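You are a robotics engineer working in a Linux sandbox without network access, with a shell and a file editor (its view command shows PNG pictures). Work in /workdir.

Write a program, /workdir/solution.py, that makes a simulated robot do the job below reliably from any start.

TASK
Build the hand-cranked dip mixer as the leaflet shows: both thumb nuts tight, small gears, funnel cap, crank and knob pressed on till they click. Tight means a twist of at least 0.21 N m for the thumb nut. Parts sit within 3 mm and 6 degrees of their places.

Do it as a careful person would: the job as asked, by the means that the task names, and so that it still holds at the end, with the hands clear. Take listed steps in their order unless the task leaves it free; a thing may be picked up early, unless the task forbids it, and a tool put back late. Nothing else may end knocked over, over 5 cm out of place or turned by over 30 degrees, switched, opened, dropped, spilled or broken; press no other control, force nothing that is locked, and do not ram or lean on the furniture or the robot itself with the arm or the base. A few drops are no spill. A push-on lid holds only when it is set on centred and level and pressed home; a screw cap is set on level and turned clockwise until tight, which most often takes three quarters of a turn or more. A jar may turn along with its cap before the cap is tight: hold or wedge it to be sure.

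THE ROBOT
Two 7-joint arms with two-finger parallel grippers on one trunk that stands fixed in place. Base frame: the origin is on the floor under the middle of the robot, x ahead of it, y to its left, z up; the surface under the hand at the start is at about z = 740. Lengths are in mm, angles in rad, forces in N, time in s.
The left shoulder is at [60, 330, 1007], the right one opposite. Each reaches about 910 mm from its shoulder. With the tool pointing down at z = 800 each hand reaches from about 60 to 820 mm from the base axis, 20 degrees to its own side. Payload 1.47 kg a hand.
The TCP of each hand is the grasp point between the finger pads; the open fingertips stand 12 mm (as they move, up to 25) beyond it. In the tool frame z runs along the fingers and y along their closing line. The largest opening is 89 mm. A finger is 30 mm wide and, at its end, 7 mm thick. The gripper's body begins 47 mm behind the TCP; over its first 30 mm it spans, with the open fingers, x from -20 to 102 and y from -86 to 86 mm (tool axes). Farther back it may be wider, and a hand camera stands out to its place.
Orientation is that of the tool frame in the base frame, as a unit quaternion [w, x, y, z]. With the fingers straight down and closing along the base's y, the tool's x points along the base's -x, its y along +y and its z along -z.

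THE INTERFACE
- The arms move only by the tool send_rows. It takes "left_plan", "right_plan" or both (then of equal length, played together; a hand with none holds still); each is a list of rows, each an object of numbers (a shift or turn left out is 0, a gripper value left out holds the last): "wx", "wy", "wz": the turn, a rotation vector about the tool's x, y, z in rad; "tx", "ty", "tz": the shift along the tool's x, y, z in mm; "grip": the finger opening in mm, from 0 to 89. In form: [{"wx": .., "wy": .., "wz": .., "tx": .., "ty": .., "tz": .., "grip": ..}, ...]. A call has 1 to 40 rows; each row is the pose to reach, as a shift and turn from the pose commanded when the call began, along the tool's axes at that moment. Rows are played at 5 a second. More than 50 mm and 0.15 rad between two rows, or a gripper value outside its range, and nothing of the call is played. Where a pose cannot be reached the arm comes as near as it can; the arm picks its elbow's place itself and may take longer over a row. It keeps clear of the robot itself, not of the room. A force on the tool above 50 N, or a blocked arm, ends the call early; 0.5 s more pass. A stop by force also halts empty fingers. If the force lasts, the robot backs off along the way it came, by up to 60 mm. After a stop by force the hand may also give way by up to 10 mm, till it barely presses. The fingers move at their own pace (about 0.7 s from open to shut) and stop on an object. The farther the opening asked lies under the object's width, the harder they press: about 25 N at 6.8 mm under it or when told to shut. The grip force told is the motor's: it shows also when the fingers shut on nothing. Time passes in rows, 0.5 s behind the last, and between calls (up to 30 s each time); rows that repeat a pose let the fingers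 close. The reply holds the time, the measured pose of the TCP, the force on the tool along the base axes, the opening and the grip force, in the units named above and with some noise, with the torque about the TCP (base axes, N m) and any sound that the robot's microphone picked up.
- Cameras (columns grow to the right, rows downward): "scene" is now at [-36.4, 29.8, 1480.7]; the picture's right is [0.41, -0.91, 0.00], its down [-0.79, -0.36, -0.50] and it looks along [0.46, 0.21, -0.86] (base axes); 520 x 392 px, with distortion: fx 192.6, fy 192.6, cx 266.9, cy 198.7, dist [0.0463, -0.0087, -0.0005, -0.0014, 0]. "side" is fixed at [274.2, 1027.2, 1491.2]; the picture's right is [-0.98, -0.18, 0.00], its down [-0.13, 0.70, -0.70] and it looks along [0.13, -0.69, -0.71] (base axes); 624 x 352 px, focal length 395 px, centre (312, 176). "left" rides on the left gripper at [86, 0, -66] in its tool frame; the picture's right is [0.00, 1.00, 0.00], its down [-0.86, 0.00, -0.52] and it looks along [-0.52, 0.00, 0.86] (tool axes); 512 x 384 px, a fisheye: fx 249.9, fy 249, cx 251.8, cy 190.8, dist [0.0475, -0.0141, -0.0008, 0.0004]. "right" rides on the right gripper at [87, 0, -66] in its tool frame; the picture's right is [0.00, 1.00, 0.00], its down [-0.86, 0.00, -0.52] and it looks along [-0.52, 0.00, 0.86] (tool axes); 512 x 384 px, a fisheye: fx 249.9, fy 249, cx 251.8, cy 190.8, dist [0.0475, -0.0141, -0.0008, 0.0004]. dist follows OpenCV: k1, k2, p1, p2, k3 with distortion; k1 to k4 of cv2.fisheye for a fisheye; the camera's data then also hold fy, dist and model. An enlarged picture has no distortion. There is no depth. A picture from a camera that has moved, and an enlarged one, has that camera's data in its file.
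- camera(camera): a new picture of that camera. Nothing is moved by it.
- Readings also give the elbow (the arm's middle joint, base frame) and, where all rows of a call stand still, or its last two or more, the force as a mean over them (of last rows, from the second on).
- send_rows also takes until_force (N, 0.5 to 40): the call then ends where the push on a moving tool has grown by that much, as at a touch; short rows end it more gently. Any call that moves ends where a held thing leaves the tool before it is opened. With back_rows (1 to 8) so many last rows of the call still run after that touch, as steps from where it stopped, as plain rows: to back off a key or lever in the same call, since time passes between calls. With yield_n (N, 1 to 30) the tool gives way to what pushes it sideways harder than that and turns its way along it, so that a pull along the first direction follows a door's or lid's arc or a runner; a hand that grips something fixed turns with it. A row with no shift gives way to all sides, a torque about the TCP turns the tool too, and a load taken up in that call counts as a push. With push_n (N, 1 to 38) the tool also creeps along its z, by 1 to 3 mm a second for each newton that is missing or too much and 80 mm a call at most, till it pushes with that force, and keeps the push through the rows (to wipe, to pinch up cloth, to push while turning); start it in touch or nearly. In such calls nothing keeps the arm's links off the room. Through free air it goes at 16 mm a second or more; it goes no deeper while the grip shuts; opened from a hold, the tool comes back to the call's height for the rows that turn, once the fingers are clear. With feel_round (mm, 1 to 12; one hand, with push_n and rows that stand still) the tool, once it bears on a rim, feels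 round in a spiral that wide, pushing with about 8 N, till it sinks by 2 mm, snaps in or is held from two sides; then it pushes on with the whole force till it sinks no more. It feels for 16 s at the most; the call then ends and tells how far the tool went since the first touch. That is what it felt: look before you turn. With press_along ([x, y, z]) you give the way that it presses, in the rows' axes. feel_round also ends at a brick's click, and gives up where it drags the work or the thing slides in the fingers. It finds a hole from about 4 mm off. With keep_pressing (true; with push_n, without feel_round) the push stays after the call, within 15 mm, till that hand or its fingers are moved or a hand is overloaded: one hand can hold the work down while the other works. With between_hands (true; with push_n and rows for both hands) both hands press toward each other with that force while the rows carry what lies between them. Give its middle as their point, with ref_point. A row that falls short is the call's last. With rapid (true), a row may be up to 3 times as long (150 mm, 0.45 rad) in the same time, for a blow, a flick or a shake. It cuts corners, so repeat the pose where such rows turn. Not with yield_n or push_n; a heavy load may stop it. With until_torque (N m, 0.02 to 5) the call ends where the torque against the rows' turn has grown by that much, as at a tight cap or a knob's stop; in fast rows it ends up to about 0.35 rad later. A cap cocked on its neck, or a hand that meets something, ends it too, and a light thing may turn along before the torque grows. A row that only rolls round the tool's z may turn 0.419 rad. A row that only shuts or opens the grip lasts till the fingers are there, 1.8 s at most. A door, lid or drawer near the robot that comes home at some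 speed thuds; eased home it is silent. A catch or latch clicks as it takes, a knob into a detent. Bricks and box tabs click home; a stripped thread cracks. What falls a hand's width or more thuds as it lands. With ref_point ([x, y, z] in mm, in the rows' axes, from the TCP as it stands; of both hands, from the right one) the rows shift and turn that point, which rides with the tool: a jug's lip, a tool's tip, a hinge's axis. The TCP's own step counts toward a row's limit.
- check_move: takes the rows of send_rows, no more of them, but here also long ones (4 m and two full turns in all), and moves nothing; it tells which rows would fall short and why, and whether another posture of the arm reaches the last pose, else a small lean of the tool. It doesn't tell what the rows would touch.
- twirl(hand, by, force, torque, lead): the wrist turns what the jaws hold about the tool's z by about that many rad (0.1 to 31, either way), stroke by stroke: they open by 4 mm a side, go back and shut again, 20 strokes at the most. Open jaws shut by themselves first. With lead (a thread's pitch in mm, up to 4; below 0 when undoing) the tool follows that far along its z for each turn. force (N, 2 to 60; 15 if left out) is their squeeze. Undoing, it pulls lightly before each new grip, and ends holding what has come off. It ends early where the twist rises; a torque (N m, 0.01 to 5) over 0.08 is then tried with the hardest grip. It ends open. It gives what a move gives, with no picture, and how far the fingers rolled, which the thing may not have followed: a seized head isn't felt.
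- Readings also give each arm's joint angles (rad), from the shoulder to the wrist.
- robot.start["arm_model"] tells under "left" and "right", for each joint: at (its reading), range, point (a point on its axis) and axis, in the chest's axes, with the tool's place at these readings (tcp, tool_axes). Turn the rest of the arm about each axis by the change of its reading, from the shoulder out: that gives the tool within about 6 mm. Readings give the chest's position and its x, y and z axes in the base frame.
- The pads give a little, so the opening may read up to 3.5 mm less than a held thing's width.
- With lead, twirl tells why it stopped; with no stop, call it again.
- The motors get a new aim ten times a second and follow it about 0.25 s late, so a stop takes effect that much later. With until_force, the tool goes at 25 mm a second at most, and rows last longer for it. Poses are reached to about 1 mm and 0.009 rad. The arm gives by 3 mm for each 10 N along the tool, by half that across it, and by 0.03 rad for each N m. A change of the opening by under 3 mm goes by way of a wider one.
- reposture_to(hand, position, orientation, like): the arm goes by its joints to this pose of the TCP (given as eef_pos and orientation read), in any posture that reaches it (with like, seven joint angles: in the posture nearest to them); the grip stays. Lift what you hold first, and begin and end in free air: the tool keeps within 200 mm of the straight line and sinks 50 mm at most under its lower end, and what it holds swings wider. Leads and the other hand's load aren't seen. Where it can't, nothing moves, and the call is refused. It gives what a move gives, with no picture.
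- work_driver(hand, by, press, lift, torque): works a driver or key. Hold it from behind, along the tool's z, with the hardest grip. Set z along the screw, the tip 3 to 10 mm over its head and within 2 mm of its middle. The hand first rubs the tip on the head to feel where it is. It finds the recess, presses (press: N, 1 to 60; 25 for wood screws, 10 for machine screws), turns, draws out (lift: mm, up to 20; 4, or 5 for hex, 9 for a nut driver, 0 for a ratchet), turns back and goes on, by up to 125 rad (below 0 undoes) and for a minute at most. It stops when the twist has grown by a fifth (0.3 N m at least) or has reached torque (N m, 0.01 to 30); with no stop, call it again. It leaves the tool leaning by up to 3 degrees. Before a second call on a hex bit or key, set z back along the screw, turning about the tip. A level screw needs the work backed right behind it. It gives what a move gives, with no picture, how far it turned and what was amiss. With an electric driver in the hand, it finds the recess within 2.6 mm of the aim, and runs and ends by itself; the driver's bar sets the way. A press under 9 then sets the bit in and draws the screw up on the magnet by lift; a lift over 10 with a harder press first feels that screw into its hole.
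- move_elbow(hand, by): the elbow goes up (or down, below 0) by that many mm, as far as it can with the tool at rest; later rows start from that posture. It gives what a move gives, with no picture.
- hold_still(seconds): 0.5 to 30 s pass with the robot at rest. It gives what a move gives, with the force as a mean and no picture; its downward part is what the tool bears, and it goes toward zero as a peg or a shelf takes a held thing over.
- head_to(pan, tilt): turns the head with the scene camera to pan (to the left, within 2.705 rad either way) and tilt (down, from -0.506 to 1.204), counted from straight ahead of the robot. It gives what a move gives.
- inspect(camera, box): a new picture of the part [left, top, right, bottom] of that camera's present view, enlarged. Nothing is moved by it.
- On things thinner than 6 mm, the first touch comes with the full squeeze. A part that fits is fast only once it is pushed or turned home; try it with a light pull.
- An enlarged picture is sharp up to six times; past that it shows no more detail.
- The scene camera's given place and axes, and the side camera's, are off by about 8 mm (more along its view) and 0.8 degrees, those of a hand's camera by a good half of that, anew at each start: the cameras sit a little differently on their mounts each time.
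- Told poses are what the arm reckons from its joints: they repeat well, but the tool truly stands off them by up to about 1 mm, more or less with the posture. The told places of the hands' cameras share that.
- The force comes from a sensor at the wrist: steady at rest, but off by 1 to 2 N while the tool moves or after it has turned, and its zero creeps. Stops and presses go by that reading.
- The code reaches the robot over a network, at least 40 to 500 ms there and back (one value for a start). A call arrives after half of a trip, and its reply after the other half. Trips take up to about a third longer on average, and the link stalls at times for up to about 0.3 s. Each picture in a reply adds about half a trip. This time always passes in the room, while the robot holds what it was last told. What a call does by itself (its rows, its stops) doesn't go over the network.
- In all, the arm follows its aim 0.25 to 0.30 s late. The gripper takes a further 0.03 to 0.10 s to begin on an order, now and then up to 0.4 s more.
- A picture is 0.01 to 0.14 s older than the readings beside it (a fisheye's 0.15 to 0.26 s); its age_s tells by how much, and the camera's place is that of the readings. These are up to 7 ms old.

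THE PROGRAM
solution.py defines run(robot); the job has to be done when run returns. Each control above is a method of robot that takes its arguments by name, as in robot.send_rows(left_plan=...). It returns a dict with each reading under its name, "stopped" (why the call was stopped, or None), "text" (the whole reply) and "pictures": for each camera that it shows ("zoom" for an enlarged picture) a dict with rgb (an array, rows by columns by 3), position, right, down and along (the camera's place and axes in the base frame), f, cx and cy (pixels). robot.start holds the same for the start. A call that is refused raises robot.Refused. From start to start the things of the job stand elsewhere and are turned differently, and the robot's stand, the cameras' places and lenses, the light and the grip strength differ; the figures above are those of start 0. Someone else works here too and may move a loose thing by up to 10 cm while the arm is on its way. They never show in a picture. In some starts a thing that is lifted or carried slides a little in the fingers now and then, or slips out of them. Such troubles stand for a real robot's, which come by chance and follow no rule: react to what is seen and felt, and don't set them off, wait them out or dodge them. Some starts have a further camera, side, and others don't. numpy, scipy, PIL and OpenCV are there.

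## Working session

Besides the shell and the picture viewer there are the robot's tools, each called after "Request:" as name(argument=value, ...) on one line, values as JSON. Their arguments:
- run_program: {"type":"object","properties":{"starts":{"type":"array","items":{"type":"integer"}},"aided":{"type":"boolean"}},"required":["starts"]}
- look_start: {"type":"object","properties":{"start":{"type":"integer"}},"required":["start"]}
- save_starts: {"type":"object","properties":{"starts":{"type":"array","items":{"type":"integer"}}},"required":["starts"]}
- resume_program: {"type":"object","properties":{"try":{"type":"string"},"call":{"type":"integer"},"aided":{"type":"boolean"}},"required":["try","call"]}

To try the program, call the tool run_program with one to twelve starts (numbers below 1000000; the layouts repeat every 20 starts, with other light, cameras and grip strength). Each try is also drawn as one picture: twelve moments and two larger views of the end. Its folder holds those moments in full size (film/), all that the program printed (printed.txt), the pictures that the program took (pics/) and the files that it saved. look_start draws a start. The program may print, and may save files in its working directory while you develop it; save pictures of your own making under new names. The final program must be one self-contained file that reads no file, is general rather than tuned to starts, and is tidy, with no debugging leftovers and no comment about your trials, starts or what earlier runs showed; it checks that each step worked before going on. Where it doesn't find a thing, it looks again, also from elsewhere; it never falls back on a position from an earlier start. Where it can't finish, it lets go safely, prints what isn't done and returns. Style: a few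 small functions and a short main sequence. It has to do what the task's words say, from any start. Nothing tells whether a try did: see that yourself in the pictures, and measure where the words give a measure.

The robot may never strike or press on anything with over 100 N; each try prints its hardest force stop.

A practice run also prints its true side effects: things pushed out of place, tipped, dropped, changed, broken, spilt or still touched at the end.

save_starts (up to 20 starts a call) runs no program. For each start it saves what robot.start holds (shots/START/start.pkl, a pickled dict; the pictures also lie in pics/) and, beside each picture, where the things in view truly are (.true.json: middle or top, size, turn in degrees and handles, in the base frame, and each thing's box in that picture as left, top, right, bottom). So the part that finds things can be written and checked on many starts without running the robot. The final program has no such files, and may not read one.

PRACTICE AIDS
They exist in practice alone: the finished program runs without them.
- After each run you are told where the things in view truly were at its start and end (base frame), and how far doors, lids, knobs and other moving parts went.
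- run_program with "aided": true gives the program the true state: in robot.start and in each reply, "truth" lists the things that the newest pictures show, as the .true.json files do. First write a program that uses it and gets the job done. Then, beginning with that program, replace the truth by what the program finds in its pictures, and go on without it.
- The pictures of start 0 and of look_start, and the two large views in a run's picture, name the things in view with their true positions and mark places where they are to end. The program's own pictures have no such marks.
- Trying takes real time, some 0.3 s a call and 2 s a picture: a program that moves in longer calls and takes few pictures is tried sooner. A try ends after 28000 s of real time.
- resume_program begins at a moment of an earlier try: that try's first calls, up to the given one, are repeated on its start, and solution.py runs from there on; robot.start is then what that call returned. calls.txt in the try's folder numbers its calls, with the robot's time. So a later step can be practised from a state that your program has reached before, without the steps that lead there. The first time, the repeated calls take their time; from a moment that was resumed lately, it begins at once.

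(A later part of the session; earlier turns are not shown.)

```bash
cd /workdir; cat src/i_work.py
```

```text
# ---------------------------------------------------------------- the job

TIGHT, PITCH = 0.28, 1.25
PATIENCE = 4000


def report(trouble):
    print(trouble)


def ways_to_rest(thing):
    """The tilts in which the thing may be let go, in the order to try: those from which it comes to stand, then lying."""
    skin, lying = thing.shape.skin, LYING_TILT.get(thing.kind, np.pi / 2)
    toppling = np.arctan2(skin[skin[:, 2] < 1.5, 1].max(), thing.shape.centre[2])
    return [lying] if thing.kind == 'whisk' else [0] if thing.T[2, 2] > 0.9 else [0.35 * toppling, 0.72 * toppling, lying]


def any_way_to_rest(thing):
    return [*ways_to_rest(thing), angle(thing.T[:3, 2], Z)]


class Builder:
    """focus is the place last worked at, upset whether that work went wrong, and whim how much chance has a say in plans."""

    def __init__(self, robot):
        self.arms = [Arm(robot, 'left'), Arm(robot, 'right')]
        self.scene, self.focus, self.whim, self.upset = Scene(self.arms), None, 0, False

    def room(self, *but):
        return Room(thing for thing in self.scene.things if thing not in but)

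    def go(self, arm, goal):
        stops = route(arm, goal, self.room())
        for joints in stops:
            reply = arm.jump(goal if joints is stops[-1] else arm.chain(joints)[0], joints)
            if reply['stopped']:
                raise Trouble(reply['stopped'])

    def park(self, arm):
        place = np.array([330, 500 * np.sign(arm.points[0][1]), 1060])
        if np.linalg.norm(arm.tool[:3, 3] - place) > 30:
            self.go(arm, arm.nearest(pose(place, yaw * Z) @ DOWN for yaw in circle(12)))

    def travel(self, arm, goal):
        """Takes the hand to the goal, with the other one out of the way."""
        self.park(self.arms[arm.side == 'left'])
        self.go(arm, goal)

    # -------- looking

    def glances(self, spots):
        """Wide pictures from high above the table: from each (x, y) towards each (x, y), the fingers out of view."""
        views = []
        for eye, target in spots:
            eye, target, arm = np.r_[eye, 1120.0], np.r_[target, TABLE], self.arms[int(np.mean([eye[1], target[1]]) < 0)]
            goal = arm.nearest(pose(eye, np.cross(-Z, unit(target - eye))) @ pose(turn=yaw * Z) @ DOWN
                               @ pose(turn=0.245 * Y) @ pose(-CAMERA) for yaw in circle(12))
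            if goal is not None:
                self.travel(arm, goal)
                if arm.width < 80 and not arm.load:
                    arm.grip(89)
                views.append(arm.look(target, 0.455 * np.linalg.norm(target - eye)))
        return views

    def sweep(self):
        rows = ((270, 250), (380, 380), (490, 530), (600, 680))
        return self.glances(((x, y), (ahead, y)) for k, y in enumerate((-360, -220, -80, 60, 200, 340, 480, 620))
                            for x, ahead in rows[::(-1) ** k])

    def scan(self, point):
        """Looks afresh at what is round the point."""
        middle = np.clip(point[:2], (310, -350), (560, 600))
        views = self.glances((middle + shift, point[:2]) for shift in np.array([(-1, -1), (1, -1), (0, 0), (1, 1), (-1, 1)]) * 65)
        self.take_stock(views, (point[:2] - 170, point[:2] + 170))

    def take_stock(self, views, area=AREA):
        """Brings the scene up to date with wide pictures; a faint sighting counts only if a close look bears it out."""
        for thing in self.scene.update(views, area):
            self.scene.accept([thing], 0)
            if thing in self.scene.things and not self.bears_out(thing):
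                self.scene.forget(thing)

    def bears_out(self, thing):
        for arm in sorted(self.arms, key=lambda arm: np.linalg.norm(thing.centre - arm.points[0])):
            tool = arm.nearest(pose(thing.centre + 60 * Z, yaw * Z) @ DOWN for yaw in circle(12))
            with contextlib.suppress(Trouble):
                if tool is not None:
                    return self.examine(arm, tool, thing) > 0.3
        return False

    def calibrate(self, arm, T):
        """Corrects the pose of the hand's camera from pictures of the base all round; tells whether they agreed."""
        middle, shape = T[:3, 3] + 60 * Z, SHAPES['base']
        out = unit((middle - arm.points[0]) * [1, 1, 0])
        stations = [(150, -2.1), (150, 0), (150, 2.1), (240, 2.1), (240, 0), (240, -2.1)]
        for lean in (0, 0.2, 0.4, 0.6):
            goals = [pose(middle, lean * np.cross(out, Z)) @ pose(turn=(np.arctan2(-out[1], -out[0]) + yaw) * Z) @ DOWN
                     @ pose(-distance * Z) for distance, yaw in stations]
            if all(arm.solve(goal) is not None for goal in goals):
                break
        views = []
        for goal in goals:
            self.travel(arm, goal)
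            views.append(arm.look(middle - 30 * Z, 115))
        arm.mount[:] = np.eye(4)
        T, _ = fit(shape, T, views, [6, 6, 0.3, 0.001, 0.001, 0.04, 3, 3, 5, 0.006, 0.006, 0.006], [16, 10, 5, 2], T)
        return all(fit(shape, T, [view], [0.2] * 3 + [0.001] * 3, [2])[1] > 0.35 for view in views)

    def get_bearings(self):
        """Looks over the whole table, calibrates both cameras on the base, and finds the things."""
        views = self.sweep()
        guesses = Map(views, (250, -150), (750, 400)).candidates(SHAPES['base'], 'green', *attitudes('base', False), range(-10, 11, 5))
        if not guesses:
            raise Trouble('the base is not in sight')
        T = raised(guesses[0][0], TABLE - guesses[0][0][2, 3])
        self.scene.things = [Thing('base', T)]
        if not all(self.calibrate(arm, T) for arm in self.arms):
            raise Trouble('the pictures of the base do not agree')
        self.scene = Scene(self.arms)
        self.take_stock(views)
        if self.scene.missing('base'):
            raise Trouble('the base is not in sight')
        base, = self.scene.of('base')
        base.T = base.T @ pose(turn=np.pi * Z * (base.T[0, 1] < 0))

    def close_views(self, arm, tool, thing, point, radius):
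        """Two pictures, from near the tool's pose, of what the thing shows within radius of the point."""
        lines = apply(thing.T, thing.shape.outline(apply(inv(thing.T), apply(tool, CAMERA - 70 * Z)))[:, :3])
        lines = lines[np.argsort(np.linalg.norm(lines - point, axis=1))]
        lines = lines[:max(20, np.sum(np.linalg.norm(lines - point, axis=1) < radius))]
        blockers, views, self.focus = self.scene.blockers(point, radius, thing), [], thing.centre
        for goal in viewpoints(arm, tool, CHANCE.permutation(lines)[:60], blockers, self.room(), self.whim):
            self.travel(arm, goal)
            views.append(arm.look(point, radius))
        return views

    def examine(self, arm, tool, thing):
        """Measures the thing's pose from close by; tells how well it suits the pictures."""
        return self.scene.measure(thing, self.close_views(arm, tool, thing, thing.centre, thing.shape.radius + 12))

    def examine_load(self, arm):
        """Measures how the load sits in the fingers: much as before or, if that suits far better, slid or swung. Tells if it saw it."""
        thing, view = arm.load, arm.look(arm.load.centre, arm.load.shape.radius + 12, loaded=False)
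        frame, free = arm.tool @ pose(15 * Z), [3, 0.8, 3, 0.03, 0.1, 0.03]
        slips = [*(pose((x, 0, z)) for x, z in ((-4, 0), (4, 0), (0, -4), (0, 8), (-4, 5), (4, 5))),
                 *(pose(2 * Z, swing * Y) for swing in (-0.25, -0.1, 0.1, 0.25))]
        tries = [(thing.T, [0.6, 0.6, 0.3, 0.002, 0.002, 0.03], 0.04), (thing.T, [1.5, 0.6, 1.5, 0.01, 0.03, 0.03], 0),
                 *((frame @ slip @ inv(frame) @ thing.T, free, -0.08) for slip in slips)]
        match = self.scene.adjust(thing, [view], tries, [8, 3.5, 1.2], frame)
        if match > 0.25:
            arm.held = inv(arm.tool) @ thing.T
        thing.T = arm.tool @ arm.held
        return match > 0.25

    # -------- taking and giving

    def fetch(self, thing, seats, repertoire):
        """Picks the thing up in a way that suits one of the seats, and returns the arm; None if there is no way."""
        plan = choose(self.arms, thing, seats, self.room(thing), repertoire, self.whim)
        if plan:
            plan.arm.grip(plan.grip.width + 2 * SPARE)
            if self.examine(plan.arm, plan.take @ plan.grip.T, thing) < 0.3:
                self.scene.forget(thing)
                raise Trouble(f'the {thing.kind} is not where it was')
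            plan = choose([plan.arm], thing, seats, self.room(thing), repertoire, self.whim)
        if plan:
            self.take(plan.arm, plan.take @ plan.grip.T, plan.grip, thing)
            return plan.arm

    def take(self, arm, tool, grip, thing):
        arm.grip(grip.width + 2 * SPARE)
        self.travel(arm, self.room().backed(arm, tool, -tool[:3, 2]))
        view, before = arm.look(thing.centre, thing.shape.radius + 12), thing.centre
        match = self.scene.adjust(thing, [view], [(thing.T, [0.6, 0.6, 0.2, 0.002, 0.002, 0.002], 0)], [4, 2])
        if match < 0.25 or np.linalg.norm(thing.centre - before) > 3.5:
            raise Trouble(f'the {thing.kind} is no longer where it was')
        tool = pose((thing.centre - before) * [1, 1, 0]) @ tool
        arm.move(tool @ pose(-6 * Z), step=5, until_force=5)
        if gap(arm.tool, tool)[0] < 8:
            arm.move(tool, step=2, until_force=4)
        if gap(arm.tool, tool)[0] > 2.5:
            raise Trouble(f'the fingers met something on their way to the {thing.kind}')
        arm.grip(0)
        if not max(0.75 * grip.width - 2, 0.5) < arm.width < grip.width + 2.5:
            raise Trouble(f'the fingers did not close on the {thing.kind}')
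        off = (inv(tool) @ arm.tool)[:3, 3] * [1, 0, 1]
        if thing.kind == 'nut' and thing.centre[2] > TABLE + 120:
            self.unscrew(arm)
        arm.load, arm.held, arm.gripped = thing, pose(-off) @ inv(grip.T), arm.width
        self.scene.things.remove(thing)
        if grip.slant == np.inf:
            arm.move(self.room().way_out(arm), step=6, until_force=8)
        self.lift(arm)
        if not self.examine_load(arm):
            raise Trouble(f'the {thing.kind} is not in the fingers as it should be')

    def lift(self, arm):
        """Draws the load up till it is clear. If it sticks, the hand gives way sideways, and at last lets go."""
        for options in ({}, {'yield_n': 2}):
            if not arm.move(self.room().backed(arm, arm.tool, Z), step=6, until_force=20, **options)['stopped']:
                return
        kind = arm.load.kind
        self.release(arm)
        raise Trouble(f'the {kind} is stuck')

    def aim(self, arm, seats):
        """The pose, at one of the seats, that the load is best given as it is held now; None if there is none."""
        poses = alike(arm.load.kind, [raised(seat, 2) for seat in seats])
        option = handiest([arm], Grip(0, inv(arm.held), arm.width, 0), poses, self.room(), 40, self.whim)
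        return raised(option[arm][1], -2) if option else None

    def bring_over(self, arm, seat):
        """Carries the load to just above the seat; tells whether it is still seen in the fingers."""
        self.travel(arm, self.room().backed(arm, seat @ inv(arm.held), Z))
        return self.examine_load(arm)

    def lower(self, arm, seat, force):
        """Lowers the load onto the seat till it bears."""
        goal = seat @ inv(arm.held)
        for _ in range(2):
            arm.move(raised(goal, arm.tool[2, 3] - goal[2, 3]))
        arm.move(raised(goal, -17), step=2, until_force=force)

    def give_up(self, arm):
        if arm.load:
            self.scene.things.append(arm.load)
            arm.load = None

    def release(self, arm):
        """Opens the fingers and draws them back from what they are round."""
        self.give_up(arm)
        if arm.squeezing:
            arm.grip(arm.width + 2 * SPARE)
        if self.room().clearance_of(arm, arm.tool) < 20:
            arm.move(self.room().backed(arm, arm.tool, -arm.tool[:3, 2]), step=8)

    def set_down(self, arm, places=()):
        """Puts the load on one of the places, or else on any free one, and looks how it has come to rest."""
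        thing = arm.load
        choices = itertools.chain([places], (self.scene.free_places(thing, tilt) for tilt in any_way_to_rest(thing)))
        seat = next((T for places in choices if (T := self.aim(arm, places)) is not None), None)
        if seat is None:
            arm.move(raised(arm.tool, TABLE - arm.tool[2, 3]), step=4, until_force=3)
        else:
            self.bring_over(arm, seat)
            self.lower(arm, seat, 3)
        self.release(arm)
        self.scan(thing.centre)

    def leads_on(self, thing):
        """Whether the thing, when its turn comes, can be taken from where it is to its seat or, if fallen, stood up."""
        seat, standing = self.scene.outlook(thing.kind)
        room = Room(standing)
        return choose(self.arms, thing, [seat], room, fitting_grips) or any(
            choose(self.arms, thing, self.scene.free_places(thing, tilt), room) for tilt in ways_to_rest(thing)[:-1])

    def good_places(self, thing, tilt):
        """Up to three free places that the thing can be given, those first from which the work can go on."""
        places, tried, room = self.scene.free_places(thing, tilt), [], self.room(thing)
        while len(tried) < 5 and (plan := choose(self.arms, thing, places, room)):
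            place = places.pop(np.argmin([gap(T, plan.give)[0] + 100 * angle(T[:3, 2], plan.give[:3, 2]) for T in places]))
            at_rest = place if tilt > 1.2 else turned(place, np.cross(place[:3, 2], Z), place[:3, 3])
            if self.leads_on(Thing(thing.kind, raised(at_rest, TABLE - Thing(thing.kind, at_rest).points[:, 2].min()))):
                return [place]
            tried.append(place)
        return tried

    def set_aside(self, thing):
        """Moves the thing, or else what lies on it, to a free place from which the work can go on."""
        if above := self.scene.on_top_of(thing):
            return self.set_aside(max(above, key=lambda other: other.centre[2]))
        was = thing.centre
        for places, repertoire in itertools.chain(((self.good_places(thing, tilt), grips) for tilt in ways_to_rest(thing)),
                                                  ((self.scene.free_places(thing, tilt), pinches) for tilt in any_way_to_rest(thing))):
            if places and (arm := self.fetch(thing, places, repertoire)):
                self.set_down(arm, places)
                return self.scan(was)
        raise Trouble(f'the {thing.kind} cannot be taken')

    # -------- building

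    def clear_site(self):
        """Sets aside the small parts that the growing mixer would put out of reach."""
        base, = self.scene.of('base')
        for kind in SMALL_PARTS:
            for thing in self.scene.of(kind):
                if np.linalg.norm(thing.centre - base.centre) < 200 and not self.leads_on(thing):
                    self.set_aside(thing)

    def search(self, kind):
        """If no part of this kind is known, or those known keep failing: looks over the whole table, then under the deck."""
        for thing in self.scene.loose(kind) if self.whim == 1.5 else ():
            self.scene.forget(thing)
        if not self.scene.loose(kind):
            self.take_stock(self.sweep())
        if not self.scene.loose(kind) and self.scene.loose('deck'):
            self.set_aside(*self.scene.loose('deck'))

    def next_part(self, step):
        """A loose part for the step: first one that is in its seat's way, last one that lies under others."""
        seat, parts = self.scene.seat(step)[0], self.scene.loose(step.kind)
        if not parts:
            raise Trouble(f'no {step.kind} is in sight')
        bother = lambda thing: len(self.scene.on_top_of(thing)) + self.whim * CHANCE.random()
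        return min(parts, key=lambda thing: (gap(thing.T, seat)[0] > 60, bother(thing)))

    def fetch_for(self, step):
        """Takes a part for the step in hand, after putting it or others down elsewhere as far as that is needed."""
        self.search(step.kind)
        for _ in range(5 if self.in_time() else 1):
            thing = self.next_part(step)
            if not self.scene.on_top_of(thing) and (arm := self.fetch(thing, [self.scene.seat(step)[0]], fitting_grips)):
                return arm
            self.set_aside(thing)
        raise Trouble(f'the {step.kind} cannot be taken in a way that suits')

    def find_seat(self, arm, step):
        """Measures the mixer from close by, and returns the pose that the load is to be given on it."""
        seat, mate = self.scene.seat(step)
        given = self.aim(arm, [seat])
        if given is None or angle(arm.held[:3, 2] * np.sign(arm.held[2, 2]), Z) > steepest_grip(step.kind) + 0.06:
            raise Trouble(f'the {step.kind} cannot be built in as it is held')
        radius = arm.load.shape.radius
        point = seat[:3, 3] + step.entry * Z * (radius < 60)
        views = self.close_views(arm, given @ inv(arm.held), mate, point, max(35, 1.1 * radius))
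        if self.scene.adjust_mixer(views, point) < 0.22:
            raise Trouble('the mixer is not where it was')
        play = [0.6, 0.6, 0.3, 0.001, 0.001, 0.02 if mate.kind == 'crank' else 0.002]
        self.scene.adjust(mate, views, [(mate.T, play, 0)], [2.5, 1.2], pose(point))
        return self.scene.seat(step)[0] @ inv(seat) @ given

    def insert(self, arm, step, seat):
        """Lowers the load onto its seat, feeling for the way in; tells whether it got there, or onto its thread."""
        short = lambda: arm.load.T[2, 3] - seat[2, 3] - (8.5 if step.kind == 'nut' else 0)
        arm.heard = ''
        if not self.bring_over(arm, seat):
            raise Trouble(f'the {step.kind} is not in the fingers as it should be')
        self.lower(arm, seat, 5)
        if step.kind in CLICKING and short() < 7:
            return self.press(arm)
        for twist in (0, 0.07, -0.14)[:1 + 2 * (step.kind == 'drive_gear')]:
            if short() > 3:
                goal = turned(arm.tool, twist * Z, seat[:3, 3])
                arm.move(goal, wait=1, push_n=8, press_along=(-arm.tool[2, :3]).tolist(), **({} if twist else {'feel_round': 3}))
                arm.move(raised(arm.tool, -short() - 3), step=2, until_force=5)
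        return short() < 7 and self.press(arm) if step.kind in CLICKING else short() < min(5, 0.7 * step.entry)

    def press(self, arm):
        """Presses the load down, harder and harder, till it clicks; tells whether it did."""
        for force in (8, 12, 18, 26, 34):
            if 'snap' not in arm.heard:
                arm.move(raised(arm.tool, -20), step=1.5, until_force=force)
        return 'snap' in arm.heard

    def tighten(self, arm):
        """Runs the nut in the fingers down its post; tells whether it took the full twist."""
        self.give_up(arm)
        return any('torque asked for' in arm.do('twirl', hand=arm.side, by=24, force=20, torque=TIGHT, lead=PITCH)['text']
                   for _ in range(3))

    def unscrew(self, arm):
        for _ in range(3):
            arm.do('twirl', hand=arm.side, by=-24, force=30, lead=-PITCH)
            if arm.squeezing:
                return
        raise Trouble('the nut does not come off')

    def build_in(self, step):
        """One step of the leaflet: fetches the part, brings it home, and looks whether it has stayed there."""
        arm = self.fetch_for(step)
        thing = arm.load
        for _ in range(3):
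            seat = self.find_seat(arm, step)
            if self.insert(arm, step, seat):
                break
            self.lift(arm)
        else:
            raise Trouble(f'the {step.kind} does not go home')
        tool, tight = arm.tool, step.kind != 'nut' or self.tighten(arm)
        self.release(arm)
        thing.T = seat = self.scene.seat(step)[0]
        seen = self.examine(arm, tool, thing) > 0.25
        off = thing.centre - apply(seat, thing.shape.centre)
        there = np.linalg.norm(off) < 4.5 and abs(off[2]) < 3 and angle(thing.T[:3, 2], Z) < 0.1
        if not (seen and there and tight or step.kind in CLICKING):
            raise Trouble(f'the {step.kind} does not sit as it should')
        thing.T, thing.step = thing.T if seen else seat, step

    # -------- when something goes wrong

    def recover(self):
        """Frees the hands, looks afresh at where the work was, and puts down what is still held."""
        for arm in self.arms:
            if arm.load:
                arm.grip(0)
                self.lift(arm)
            else:
                self.focus = arm.tool[:3, 3] if arm.squeezing else self.focus
                self.release(arm)
        if self.focus is not None:
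            self.scan(self.focus)
        for arm in self.arms:
            if arm.load:
                self.set_down(arm)

    def in_time(self):
        return max(arm.time for arm in self.arms) < PATIENCE

    def persist(self, action, *arguments, tries=10):
        """Tries the action again and again, each time a little differently; tells whether it worked."""
        for attempt in range(tries):
            if attempt > 1 and not self.in_time():
                break
            self.whim = np.clip(0.5 * (attempt - 1), 0, 2)
            try:
                if self.upset:
                    self.recover()
                action(*arguments)
                self.upset = False
                return True
            except Exception as trouble:
                self.upset = True
                report(trouble)
        return False

    def stand_clear(self):
        for arm in self.arms:
            self.park(arm)


def run(robot):
    builder, to_do = Builder(robot), list(STEPS)
    if builder.persist(builder.get_bearings, tries=3):
        builder.persist(builder.clear_site, tries=6)
        while to_do and builder.persist(builder.build_in, to_do[0]):
            del to_do[0]
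    builder.persist(builder.stand_clear, tries=3)
    print('Not built in: ' + ', '.join(step.kind for step in to_do) if to_do else 'The mixer is built.')
```

```bash
cd /workdir; cat src/g_scene.py; cat src/f_arm.py
```

```text
# ---------------------------------------------------------------- what stands where

# The things to look for: their colour, and the heights above the table at which they may rest.
LEVELS = (0, 10, 14)
FIXTURES = dict(base=('green', [0]), leaflet=('pale', [4]), rack=('wood', [0]), board=('wood', [0]), rails=('wood', [0]),
                tray=('slate', [0]), ice_pack=('blue', [0]))
LARGE_PARTS = dict(deck=('green', LEVELS), cover=('glass', LEVELS), bowl=('pale', LEVELS), ring=('red', LEVELS))
SMALL_PARTS = dict(drive_gear=('orange', LEVELS), funnel=('pale', (0, 10, 40)), whisk=('metal', (0, 6.5, 10)),
                   knob=('red', LEVELS), cap=('red', LEVELS), washer=('black', (0, 10, 19)), sleeve=('black', LEVELS),
                   nut=('black', LEVELS), crank=('metal', LEVELS), small_gear=('pale', LEVELS))
AREA, SHOULDER = np.array([(140, -560), (830, 720)]), np.array([60, 330])


def attitudes(kind, fallen):
    """Tilts and yaws to try for a thing as it usually stands, or also as it may have fallen."""
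    if kind == 'leaflet':
        return [(1.047, 0, 0)], np.arange(-0.6, 0.6, 0.03) - np.pi / 2
    if kind in FIXTURES:
        return [(0, 0, 0)], circle(120)
    if SHAPES[kind].round:
        tilts = [(0, y, 0) for y in (0, 0.25, 0.5, 0.75, 1.05, 1.35, 1.48, 1.6, 2.08, np.pi)]
        return tilts[:1 if not fallen else 8 if kind in ('whisk', *REVERSIBLE) else 10], circle(60 if kind == 'whisk' else 30)
    tilts = [(0, 0, 0), (0, 0.22, 0), (0, -0.2, 0), (0.2, 0, 0), (-0.2, 0, 0), (0, 0.45, 0), (1.57, 0, 0), (-1.57, 0, 0),
             (np.pi, 0, 0), (3.1, 0, -0.45)]
    return tilts[:(10 if fallen else 2) if kind == 'crank' else (5 if fallen else 1)], circle(60)


def rivals(kind, T):
    """The poses that look like T from afar."""
    turns = dict(cover=(0, np.pi), deck=(0, np.pi), nut=(0, 0.175, -0.175)).get(kind, [0])
    return [T @ turned(np.eye(4), turn * Z, SHAPES[kind].centre) for turn in turns]


class Thing:
    """step is the leaflet's step that has built it in, and worth how clearly it was seen."""

    def __init__(self, kind, T):
        self.kind, self.shape, self.T, self.step, self.worth = kind, SHAPES[kind], T, None, 1

    @property
    def centre(self):
        return apply(self.T, self.shape.centre)

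    @property
    def points(self):
        return apply(self.T, self.shape.skin)

    @property
    def loose(self):
        return self.step is None and self.kind not in FIXTURES

    def overlaps(self, other):
        """Whether a good part of this thing would be inside the other, or behind the leaflet."""
        if np.linalg.norm(self.centre - other.centre) > self.shape.radius + other.shape.radius:
            return False
        local, up = apply(inv(other.T), self.points[::3]), 3 * other.T[2, :3]
        if other.kind == 'leaflet':
            return np.mean((np.abs(local[:, 0]) < 200) & (local[:, 1] > 0) & (local[:, 2] < 6)) > 0.2
        near = other.shape.tree.query(local, distance_upper_bound=3)[0] < 3
        return near.mean() > 0.65 or min(other.shape.contains(local + shift).mean() for shift in (up, -up)) > 0.1

    def lies_on(self, other):
        mine, theirs = self.points, other.points
        distance, index = cKDTree(theirs[:, :2]).query(mine[:, :2], distance_upper_bound=3)
        over = distance < 3
        return over.sum() > 5 and np.mean(mine[over, 2] - theirs[index[over], 2]) > 2


class Group:
    """Things that move as one, as one shape whose frame is the robot's."""

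    def __init__(self, things):
        self.things, self.centre = things, things[0].centre

    def outline(self, eye):
        lines = [(thing.shape.outline(apply(inv(thing.T), eye)), thing.T) for thing in self.things]
        lines = np.vstack([np.c_[apply(T, own[:, :3]), own[:, 3:] @ T[:3, :3].T] for own, T in lines])
        return lines[unhidden(lines[:, :3], eye, [(thing.shape, thing.T) for thing in self.things if thing.kind != 'cover'])]


class Scene:
    """The things that stand on the table or on one another; what the arms carry is not among them."""

    def __init__(self, arms):
        self.arms, self.things, self.phantoms, self.table = arms, [], [], None

    def of(self, kind):
        return [thing for thing in self.things if thing.kind == kind]

    def loose(self, kind):
        return [thing for thing in self.of(kind) if thing.loose]

    def missing(self, kind):
        known = self.things + [arm.load for arm in self.arms if arm.load]
        return max(1, sum(step.kind == kind for step in STEPS)) - sum(thing.kind == kind for thing in known)

    def forget(self, thing):
        """Drops a thing that a close look did not find; its like will be doubted in that place."""
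        self.things.remove(thing)
        self.phantoms.append(thing)

    def on_top_of(self, thing):
        return [other for other in self.things if other.loose and other is not thing and other.lies_on(thing)]

    @property
    def mixer(self):
        return self.of('base') + [thing for thing in self.things if thing.step]

    def seat(self, step):
        """Where the step's part belongs, going by the part that it is set onto."""
        frame = self.of('base')[0].T
        seat = frame @ pose(step.place)
        mates = [thing for thing in self.mixer if thing.kind == step.mate]
        mate = min(mates, key=lambda thing: gap(thing.T, seat)[0])
        seat[:3, 3] = apply(mate.T, np.subtract(step.place, mate.step.place if mate.step else 0))
        return seat, mate

    def outlook(self, kind):
        """The seat of the next part of this kind, and what will be standing fast by the time its turn comes."""
        standing, done = [thing for thing in self.things if not thing.loose], [thing.step for thing in self.things]
        for step in (step for step in STEPS if step not in done):
            seat = self.of('base')[0].T @ pose(step.place)
            if step.kind == kind:
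                return seat, standing
            standing.append(Thing(step.kind, seat))

    def blockers(self, point, radius, *but):
        """The opaque things that may hide something within radius of the point."""
        return [(thing.shape, thing.T) for thing in self.things if thing not in but and thing.kind != 'cover'
                and np.linalg.norm(thing.centre - point) < radius + thing.shape.radius + 60]

    def adjust(self, thing, views, tries, reaches, frame=None):
        """Gives the thing the best of the fits (first pose, spread, bonus), and tells how well that suits the views."""
        for view in views:
            view.blockers = self.blockers(thing.centre, thing.shape.radius, thing)
        fits = [(*fit(thing.shape, T, views, spread, reaches, frame), bonus) for T, spread, bonus in tries]
        thing.T, match, _ = max(fits, key=lambda entry: entry[1] + entry[2])
        return match

    def measure(self, thing, views):
        """Fits a thing that rests somewhere to close views; if it seems about upright, it most likely is."""
        spread, reaches, first, centre = [3, 3, 3, 0.12, 0.12, 0.08], [7, 3.5, 1.5], thing.T, thing.centre
        match = self.adjust(thing, views, [(T, spread, 0) for T in rivals(thing.kind, first)], reaches)
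        if match < 0.5 and thing.shape.radius < 60:
            tipped = [turned(first, by * pose(turn=yaw * Z)[:3, 0], centre) for by in (0.35, 0.75) for yaw in circle(8)]
            match = self.adjust(thing, views, [(thing.T, spread, 0.05), *((T, spread, 0) for T in tipped)], reaches)
        if thing.kind in MIRROR_HEIGHT and abs(thing.T[2, 2]) > 0.7:
            poses = thing.T, thing.T @ turned(np.eye(4), np.pi * X, MIRROR_HEIGHT[thing.kind] * Z)
            match = self.adjust(thing, views, [(T, spread, 0.08 * (T[2, 2] < 0)) for T in poses], reaches[1:])
        axis = thing.T[:3, 2]
        if abs(axis[2]) > 0.99:
            upright = turned(thing.T, np.cross(axis, Z * np.sign(axis[2])), thing.centre)
            match = self.adjust(thing, views, [(upright, [1, 1, 1, 0.001, 0.001, 0.03], 0.03), (thing.T, [0.3] * 3 + [0.01] * 3, 0)], [2.5, 1.5])
        return match

    def adjust_mixer(self, views, point, shifts=(np.eye(4),), turn=0.01):
        """Fits all that is built so far to the views as one, about the point, starting from the best of the shifts."""
        for view in views:
            view.blockers = self.blockers(point, 100, *self.mixer)
        fits = [fit(Group(self.mixer), shift, views, [2, 2, 0.5, 0.001, 0.001, turn], [8, 4, 1.5], pose(apply(shift, point)))
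                for shift in shifts]
        shift, match = max(fits, key=lambda entry: entry[1])
        for thing in self.mixer:
            thing.T = shift @ thing.T
        return match

    def follow_mixer(self, chart):
        """Finds the mixer again if the chart shows that it has been moved."""
        base, = self.of('base')
        views = [view for view in chart.views if view.shows(base.points[::50]).mean() > 0.8][:6]
        if len(views) > 1 and self.adjust_mixer(views, base.centre, turn=0.03) < 0.3:
            guesses = chart.candidates(base.shape, 'green', *attitudes('base', False), [0])[:6]
            poses = [T @ pose(turn=np.pi * Z * (T[:3, 0] @ base.T[:3, 0] < 0)) for T, _ in guesses]
            self.adjust_mixer(views, base.centre, [np.eye(4), *(T @ inv(base.T) for T in poses)], 0.05)

    def refit(self, thing, views):
        """Fits the thing to those wide views that show it; tells how well it suits them, or None."""
        blockers, edges = self.blockers(thing.centre, thing.shape.radius, thing), apply(thing.T, thing.shape.edges[::9, :3])
        for view in views:
            view.blockers = blockers
        views = [view for view in views if view.shows(edges).mean() > 0.25]
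        if len(views) < 2:
            return None
        spread = [3, 3, 0.1, 0.001, 0.001, 0.03] if thing.kind in FIXTURES else [3, 3, 4, 0.1, 0.1, 0.08]
        match = self.adjust(thing, views, [(thing.T, spread, 0)], [8, 4, 2])
        thing.T = raised(thing.T, max(0, TABLE - thing.points[:, 2].min()) * thing.loose)
        return match

    def has_room_for(self, thing):
        """Whether the thing would be clear of the others, and not in mid-air."""
        touches = lambda other: other.shape.tree.query(apply(inv(other.T), thing.points), distance_upper_bound=5)[0].min() < 5
        if thing.points[:, 2].min() > TABLE + 50 and not any(map(touches, self.things)):
            return False
        return thing.kind in FIXTURES or not any(thing.overlaps(other) or other.loose and other.overlaps(thing) for other in self.things)

    def ledges(self):
        """The heights of the rack's and the mixer's tops, onto which a part may fall."""
        tops = dict(rack=78, deck=103, cover=131)
        return [tops[thing.kind] for thing in self.things if self.table and thing.kind in tops and not thing.loose]

    def sightings(self, kinds, chart, fallen):
        """Wherever the chart may show a missing thing of these kinds, as it usually stands or also fallen."""
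        for kind in filter(self.missing, kinds):
            colour, heights = kinds[kind]
            guesses = chart.candidates(SHAPES[kind], colour, *attitudes(kind, fallen), [*heights, *self.ledges() * fallen])
            guesses = ((thing, score) for T, score in guesses if self.has_room_for(thing := Thing(kind, T)))
            for thing, score in itertools.islice(guesses, 16 if fallen or kind == 'rails' else 5):
                match = self.refit(thing, chart.views) or 0
                doubts = sum(other.kind == kind and gap(other.T, thing.T)[0] < 25 for other in self.phantoms)
                if match > (0.2 if kind in FIXTURES else 0.28):
                    thing.worth = score * match * 0.4 ** doubts * (4 if kind == 'rails' else 1)
                    yield thing

    def accept(self, sightings, least):
        for thing in sorted(sightings, key=lambda thing: -thing.worth):
            if thing.worth > least and self.missing(thing.kind) and self.has_room_for(thing):
                self.things.append(thing)

    def update(self, views, area):
        """Forgets the loose things that the views no longer show, looks for all that is missing, and returns the faint sightings."""
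        chart, seen, sure = Map(views, *area), [], 0.25 if self.table else 0.08
        if self.things:
            self.follow_mixer(chart)
        else:
            self.accept(self.sightings(FIXTURES, chart, False), 0.03)
        for thing in [thing for thing in self.things if thing.loose]:
            match = self.refit(thing, views)
            if match is not None and match < 0.35:
                self.things.remove(thing)
        for kinds in (LARGE_PARTS, SMALL_PARTS):
            seen += self.sightings(kinds, chart, False)
            self.accept(seen, max(sure, 0.13))
        chart.favour(self.table or self.extent())
        for thing in self.things:
            chart.ignore(thing.shape, thing.T)
        for kinds in (LARGE_PARTS, SMALL_PARTS):
            seen += self.sightings(kinds, chart, True)
        self.accept(seen, sure)
        self.table = self.table or self.extent()
        return sorted((thing for thing in seen if 0.018 < thing.worth <= sure), key=lambda thing: -thing.worth)

    def extent(self):
        """The part of the table that the things of the job span."""
        return Delaunay(np.vstack([thing.points[::40, :2] for thing in self.things if thing.kind not in ('tray', 'ice_pack')]))

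    def floor_plan(self, things):
        """For each cell of a 4 mm grid: how far it is from the things, and how far inside the known table."""
        grid = np.moveaxis(np.mgrid[AREA[0, 0]:AREA[1, 0]:4, AREA[0, 1]:AREA[1, 1]:4], 0, -1)
        free = cKDTree(np.vstack([thing.points[:, :2] for thing in things])).query(grid, distance_upper_bound=6)[0] > 4
        return [4 * ndimage.distance_transform_edt(cells) for cells in (free, self.table.find_simplex(grid) >= 0)]

    def free_places(self, thing, tilt):
        """Poses with that tilt on the bare table, for plates also on the rails, best first: roomy, and handy for the left arm."""
        plate = thing.kind in ('deck', 'cover')
        room, inside = self.floor_plan(other for other in self.things if other is not thing and not (plate and other.kind == 'rails'))
        cells = lambda xy: tuple(np.clip(np.rint((xy - AREA[0]) / 4).astype(int), 0, np.array(room.shape) - 1).T)
        spots = np.mgrid[220:680:10, -250:600:10].reshape(2, -1).T
        reach = np.linalg.norm(spots - SHOULDER, axis=1)
        spots = spots[(inside[cells(spots)] > 30) & (reach > (400 if tilt else 260)) & (reach < 660)]
        away = lambda other: np.linalg.norm(spots - other.centre[:2], axis=1)
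        handy = 0.4 * np.minimum(away(self.of('base')[0]), 190) - 0.03 * away(thing) + 5 * CHANCE.random(len(spots))
        head_way = np.sign(tilt - 1.2) * unit(SHOULDER - spots)
        tilted, places = pose(turn=np.copysign(tilt, thing.T[2, 1]) * X) @ pose(-thing.shape.centre), []
        for yaw in [0] if thing.shape.round and not tilt else circle(24):
            T = pose((TABLE + 14 * plate - apply(tilted, thing.shape.skin)[:, 2].min()) * Z, yaw * Z) @ tilted
            footprint = cells(spots[:, None] + apply(T, thing.shape.sparse)[:, :2])
            margin = room[footprint].min(0)
            worth = np.minimum(margin, 50) + handy + 200 * np.mean(inside[footprint] > 0, axis=0) + 15 * head_way @ unit(T[:2, 2])
            places += [(worth[k], pose([*spots[k], 0]) @ T) for k in np.argsort(-worth * (margin > 5))[:40] if margin[k] > 5]
        chosen = []
        for _, T in sorted(places, key=lambda place: -place[0]):
            if all(np.any(np.greater(gap(T, other), (60, 0.7))) for other in chosen):
                chosen.append(T)
        return chosen[:6 if thing.shape.round and not tilt else 20]


# ---------------------------------------------------------------- the arms

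CAMERA, SIGHT = np.array([86.4, 0, -66.9]), np.array([-0.518, 0, 0.856])


class Trouble(Exception):
    """A step did not go as planned, and has to be begun again."""


def tip_of(width):
    """How far the fingertips stand beyond the TCP."""
    return np.sqrt(55 ** 2 - (width / 2 - 9) ** 2) - 30


def hand_boxes(width, spare=0):
    """Boxes round one half of the hand as its finger opens by spare: finger, backing, knuckles, body, camera, plug, wrist."""
    inner, outer, tip = width / 2, width / 2 + spare, tip_of(width)
    return np.array([[(-15, inner, tip - 42), (15, outer + 7, tip)], [(-8, inner, tip - 62), (8, outer + 14, tip - 10)],
                     [(-13, inner + 3, tip - 75), (13, outer + 27, tip - 42)], [(-13, 0, -110), (13, outer + 48, tip - 62)],
                     [(-30, 0, -160), (38, 54, -47)], [(0, 0, -125), (110, 16, -62)], [(-57, 0, -160), (0, 30, -80)],
                     [(-52, 0, -300), (52, 52, -160)]])


def hand_distance(T, boxes, points):
    """How far the hand at T keeps from the points (three rows: x, y and z), up to 30 mm."""
    back, boxes = np.float32(inv(T)[:3]), np.float32(boxes)[..., None]
    local = back[:, :3] @ points + back[:, 3:]
    local[1] = np.abs(local[1])
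    local = local.compress((local[2] < 55) & (local[1] < boxes[3, 1, 1] + 30) & (np.abs(local[0] - 26) < 114), axis=1)
    outside = local - np.minimum(np.maximum(local, boxes[:, 0]), boxes[:, 1])
    return float(np.sqrt(np.einsum('bkn,bkn->bn', outside, outside).min(initial=900)))


FINGER = Shape([prism(oblong(17, 4.5, at=(0, 3.5)), -45, 1.2), prism(oblong(9, 7, at=(0, 8)), -45, -8.5),
                prism(oblong(15, 14, at=(0, 14)), -80, -40)])


class Arm:
    """mount corrects the camera's pose. load is the thing in the hand; held is its pose there and gripped its width."""

    def __init__(self, robot, side):
        self.robot, self.side, self.mount = robot, side, np.eye(4)
        self.load, self.held, self.gripped, self.heard = None, None, 0, ''
        model, chest = robot.start['arm_model'][side], np.transpose(robot.start['chest axes'])
        self.points = np.array(model['point']) @ chest.T + robot.start['chest position']
        self.axes = unit(np.array(model['axis']) @ chest.T)
        self.rest, self.limits = np.array(model['at']), np.array(model['range'])
        self.read(robot.start)
        self.rest_tool = self.tool

    def read(self, reply):
        value = lambda name: np.array(reply[f'{self.side}_{name}'], float)
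        self.tool = pose(value('eef_pos'), Rotation.from_quat(np.roll(value('orientation'), -1)).as_rotvec())
        self.joints, self.width, self.force = value('joint angles'), float(value('width')), value('contact_force')
        self.time, self.squeezing = reply['time_s'], value('grasp_force') > 3 or self.width < 3
        self.heard += str(reply.get('heard', ''))
        if self.load:
            self.load.T = self.tool @ self.held
        return reply

    def do(self, control, **arguments):
        try:
            reply = self.read(getattr(self.robot, control)(**arguments))
        except self.robot.Refused as refusal:
            raise Trouble(f'refused: {refusal}') from None
        if self.load and self.width < 0.5 * self.gripped:
            lost, self.load = self.load, None
            raise Trouble(f'the {lost.kind} has slipped out of the fingers')
        return reply

    def chain(self, joints):
        """The tool's pose at these joint angles, and a point on each joint's axis with that axis."""
        T, points, axes = np.eye(4), [], []
        for point, axis, by in zip(self.points, self.axes, joints - self.rest):
            points.append(apply(T, point))
            axes.append(T[:3, :3] @ axis)
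            step = pose(turn=axis * by)
            step[:3, 3] = point - step[:3, :3] @ point
            T = T @ step
        return T @ self.rest_tool, np.array(points), np.array(axes)

    def solve(self, goal):
        """Joint angles for the goal with the elbow up, off the other shoulder and with room to move on, or None."""
        wrist = goal[:3, 3] - 247 * goal[:3, 2] - self.points[0]
        hand = apply(goal, np.array([[45, 0, -90], [0, 0, -247]])) - self.points[0] * [1, -1, 1]
        if np.linalg.norm(wrist) > 760 or np.hypot(hand[:, 0], hand[:, 1]).min() < 230:
            return None
        joints = np.array([np.arctan2(wrist[1], wrist[0]) * self.axes[0][2], 0, 0, 1.9, 0, 1.3, 0])
        T, _, axes = self.chain(joints)
        joints[6] = turn_of(goal @ inv(T)) @ axes[6]
        for _ in range(20):
            T, points, axes = self.chain(joints)
            error = np.r_[(goal[:3, 3] - T[:3, 3]) / 300, turn_of(goal @ inv(T))]
            if np.abs(error).max() < 2e-3:
                joints[6] = (joints[6] + np.pi) % (2 * np.pi) - np.pi
                room = np.minimum(joints - self.limits[:, 0], self.limits[:, 1] - joints)
                roomy = (room > [0.2, 0.1, 0, 0.1, 0.2, 0.15, 0.25]).all() and joints[3] > 0.7 and joints[5] > 0.3
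                return joints if roomy else None
            J = np.hstack([np.cross(axes, T[:3, 3] - points) / 300, axes]).T * [1, 1, 0, 1, 1, 1, 1]
            step = J.T @ np.linalg.solve(J @ J.T + 1e-3 * np.eye(6), error)
            joints += step * min(1, 0.5 / np.abs(step).max())
        return None

    def nearest(self, goals):
        """Of the goals that can be reached, the one that takes the least joint motion."""
        options = [(np.linalg.norm(joints - self.joints), goal) for goal in goals if (joints := self.solve(goal)) is not None]
        return min(options, key=lambda option: option[0], default=(0, None))[1]

    def jump(self, goal, joints):
        """Goes to the goal by the joints."""
        orientation = np.roll(Rotation.from_matrix(goal[:3, :3]).as_quat(), 1)
        return self.do('reposture_to', hand=self.side, position=goal[:3, 3].tolist(),
                       orientation=orientation.tolist(), like=joints.tolist())

    def move(self, goal, step=30, wait=0, **options):
        """Goes straight to the goal, by step mm a row, and stays there for wait more rows."""
        change = inv(self.tool) @ goal
        change = np.r_[change[:3, 3], turn_of(change)]
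        count = min(40 - wait, 1 + int(max(np.linalg.norm(change[:3]) / step, np.linalg.norm(change[3:]) / 0.12)))
        rows = [dict(zip(('tx', 'ty', 'tz', 'wx', 'wy', 'wz'), (change * min(1, (k + 1) / count)).tolist()))
                for k in range(count + wait)]
        return self.do('send_rows', **{self.side + '_plan': rows}, **options)

    def grip(self, width):
        return self.do('send_rows', **{self.side + '_plan': [{'grip': float(np.clip(width, 0, 89))}] * 2})

    def riders(self, tool, loaded=True):
        """The fingers and the opaque load as (shape, pose) pairs, were the hand at this pose."""
        finger = pose([0, self.width / 2, tip_of(self.width)])
        load = [(self.load.shape, tool @ self.held)] if loaded and self.load and self.load.kind != 'cover' else []
        return [(FINGER, tool @ pose(turn=turn * Z) @ finger) for turn in (0, np.pi)] + load

    def look(self, point, radius, loaded=True):
        """An enlarged picture of what lies within radius of the point."""
        self.do('hold_still', seconds=0.5)
        ray = apply(inv(self.tool), point) - CAMERA
        aside, ahead = np.array([Y, np.cross(SIGHT, Y)]) @ ray, SIGHT @ ray
        half = np.clip(270 * np.arctan2(radius, np.linalg.norm(ray)), 40, 165)
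        middle = np.array([252, 191]) + unit(aside) * 252 * np.arctan2(np.linalg.norm(aside), ahead)
        middle = np.clip(middle, half, np.array([512, 384]) - half)
        box = np.r_[middle - half, middle + half].astype(int).tolist()
        picture = self.robot.inspect(camera=self.side, box=box)['pictures']['zoom']
        return View(picture, apply(self.tool, CAMERA), self.mount, self.riders(self.tool, loaded))
```

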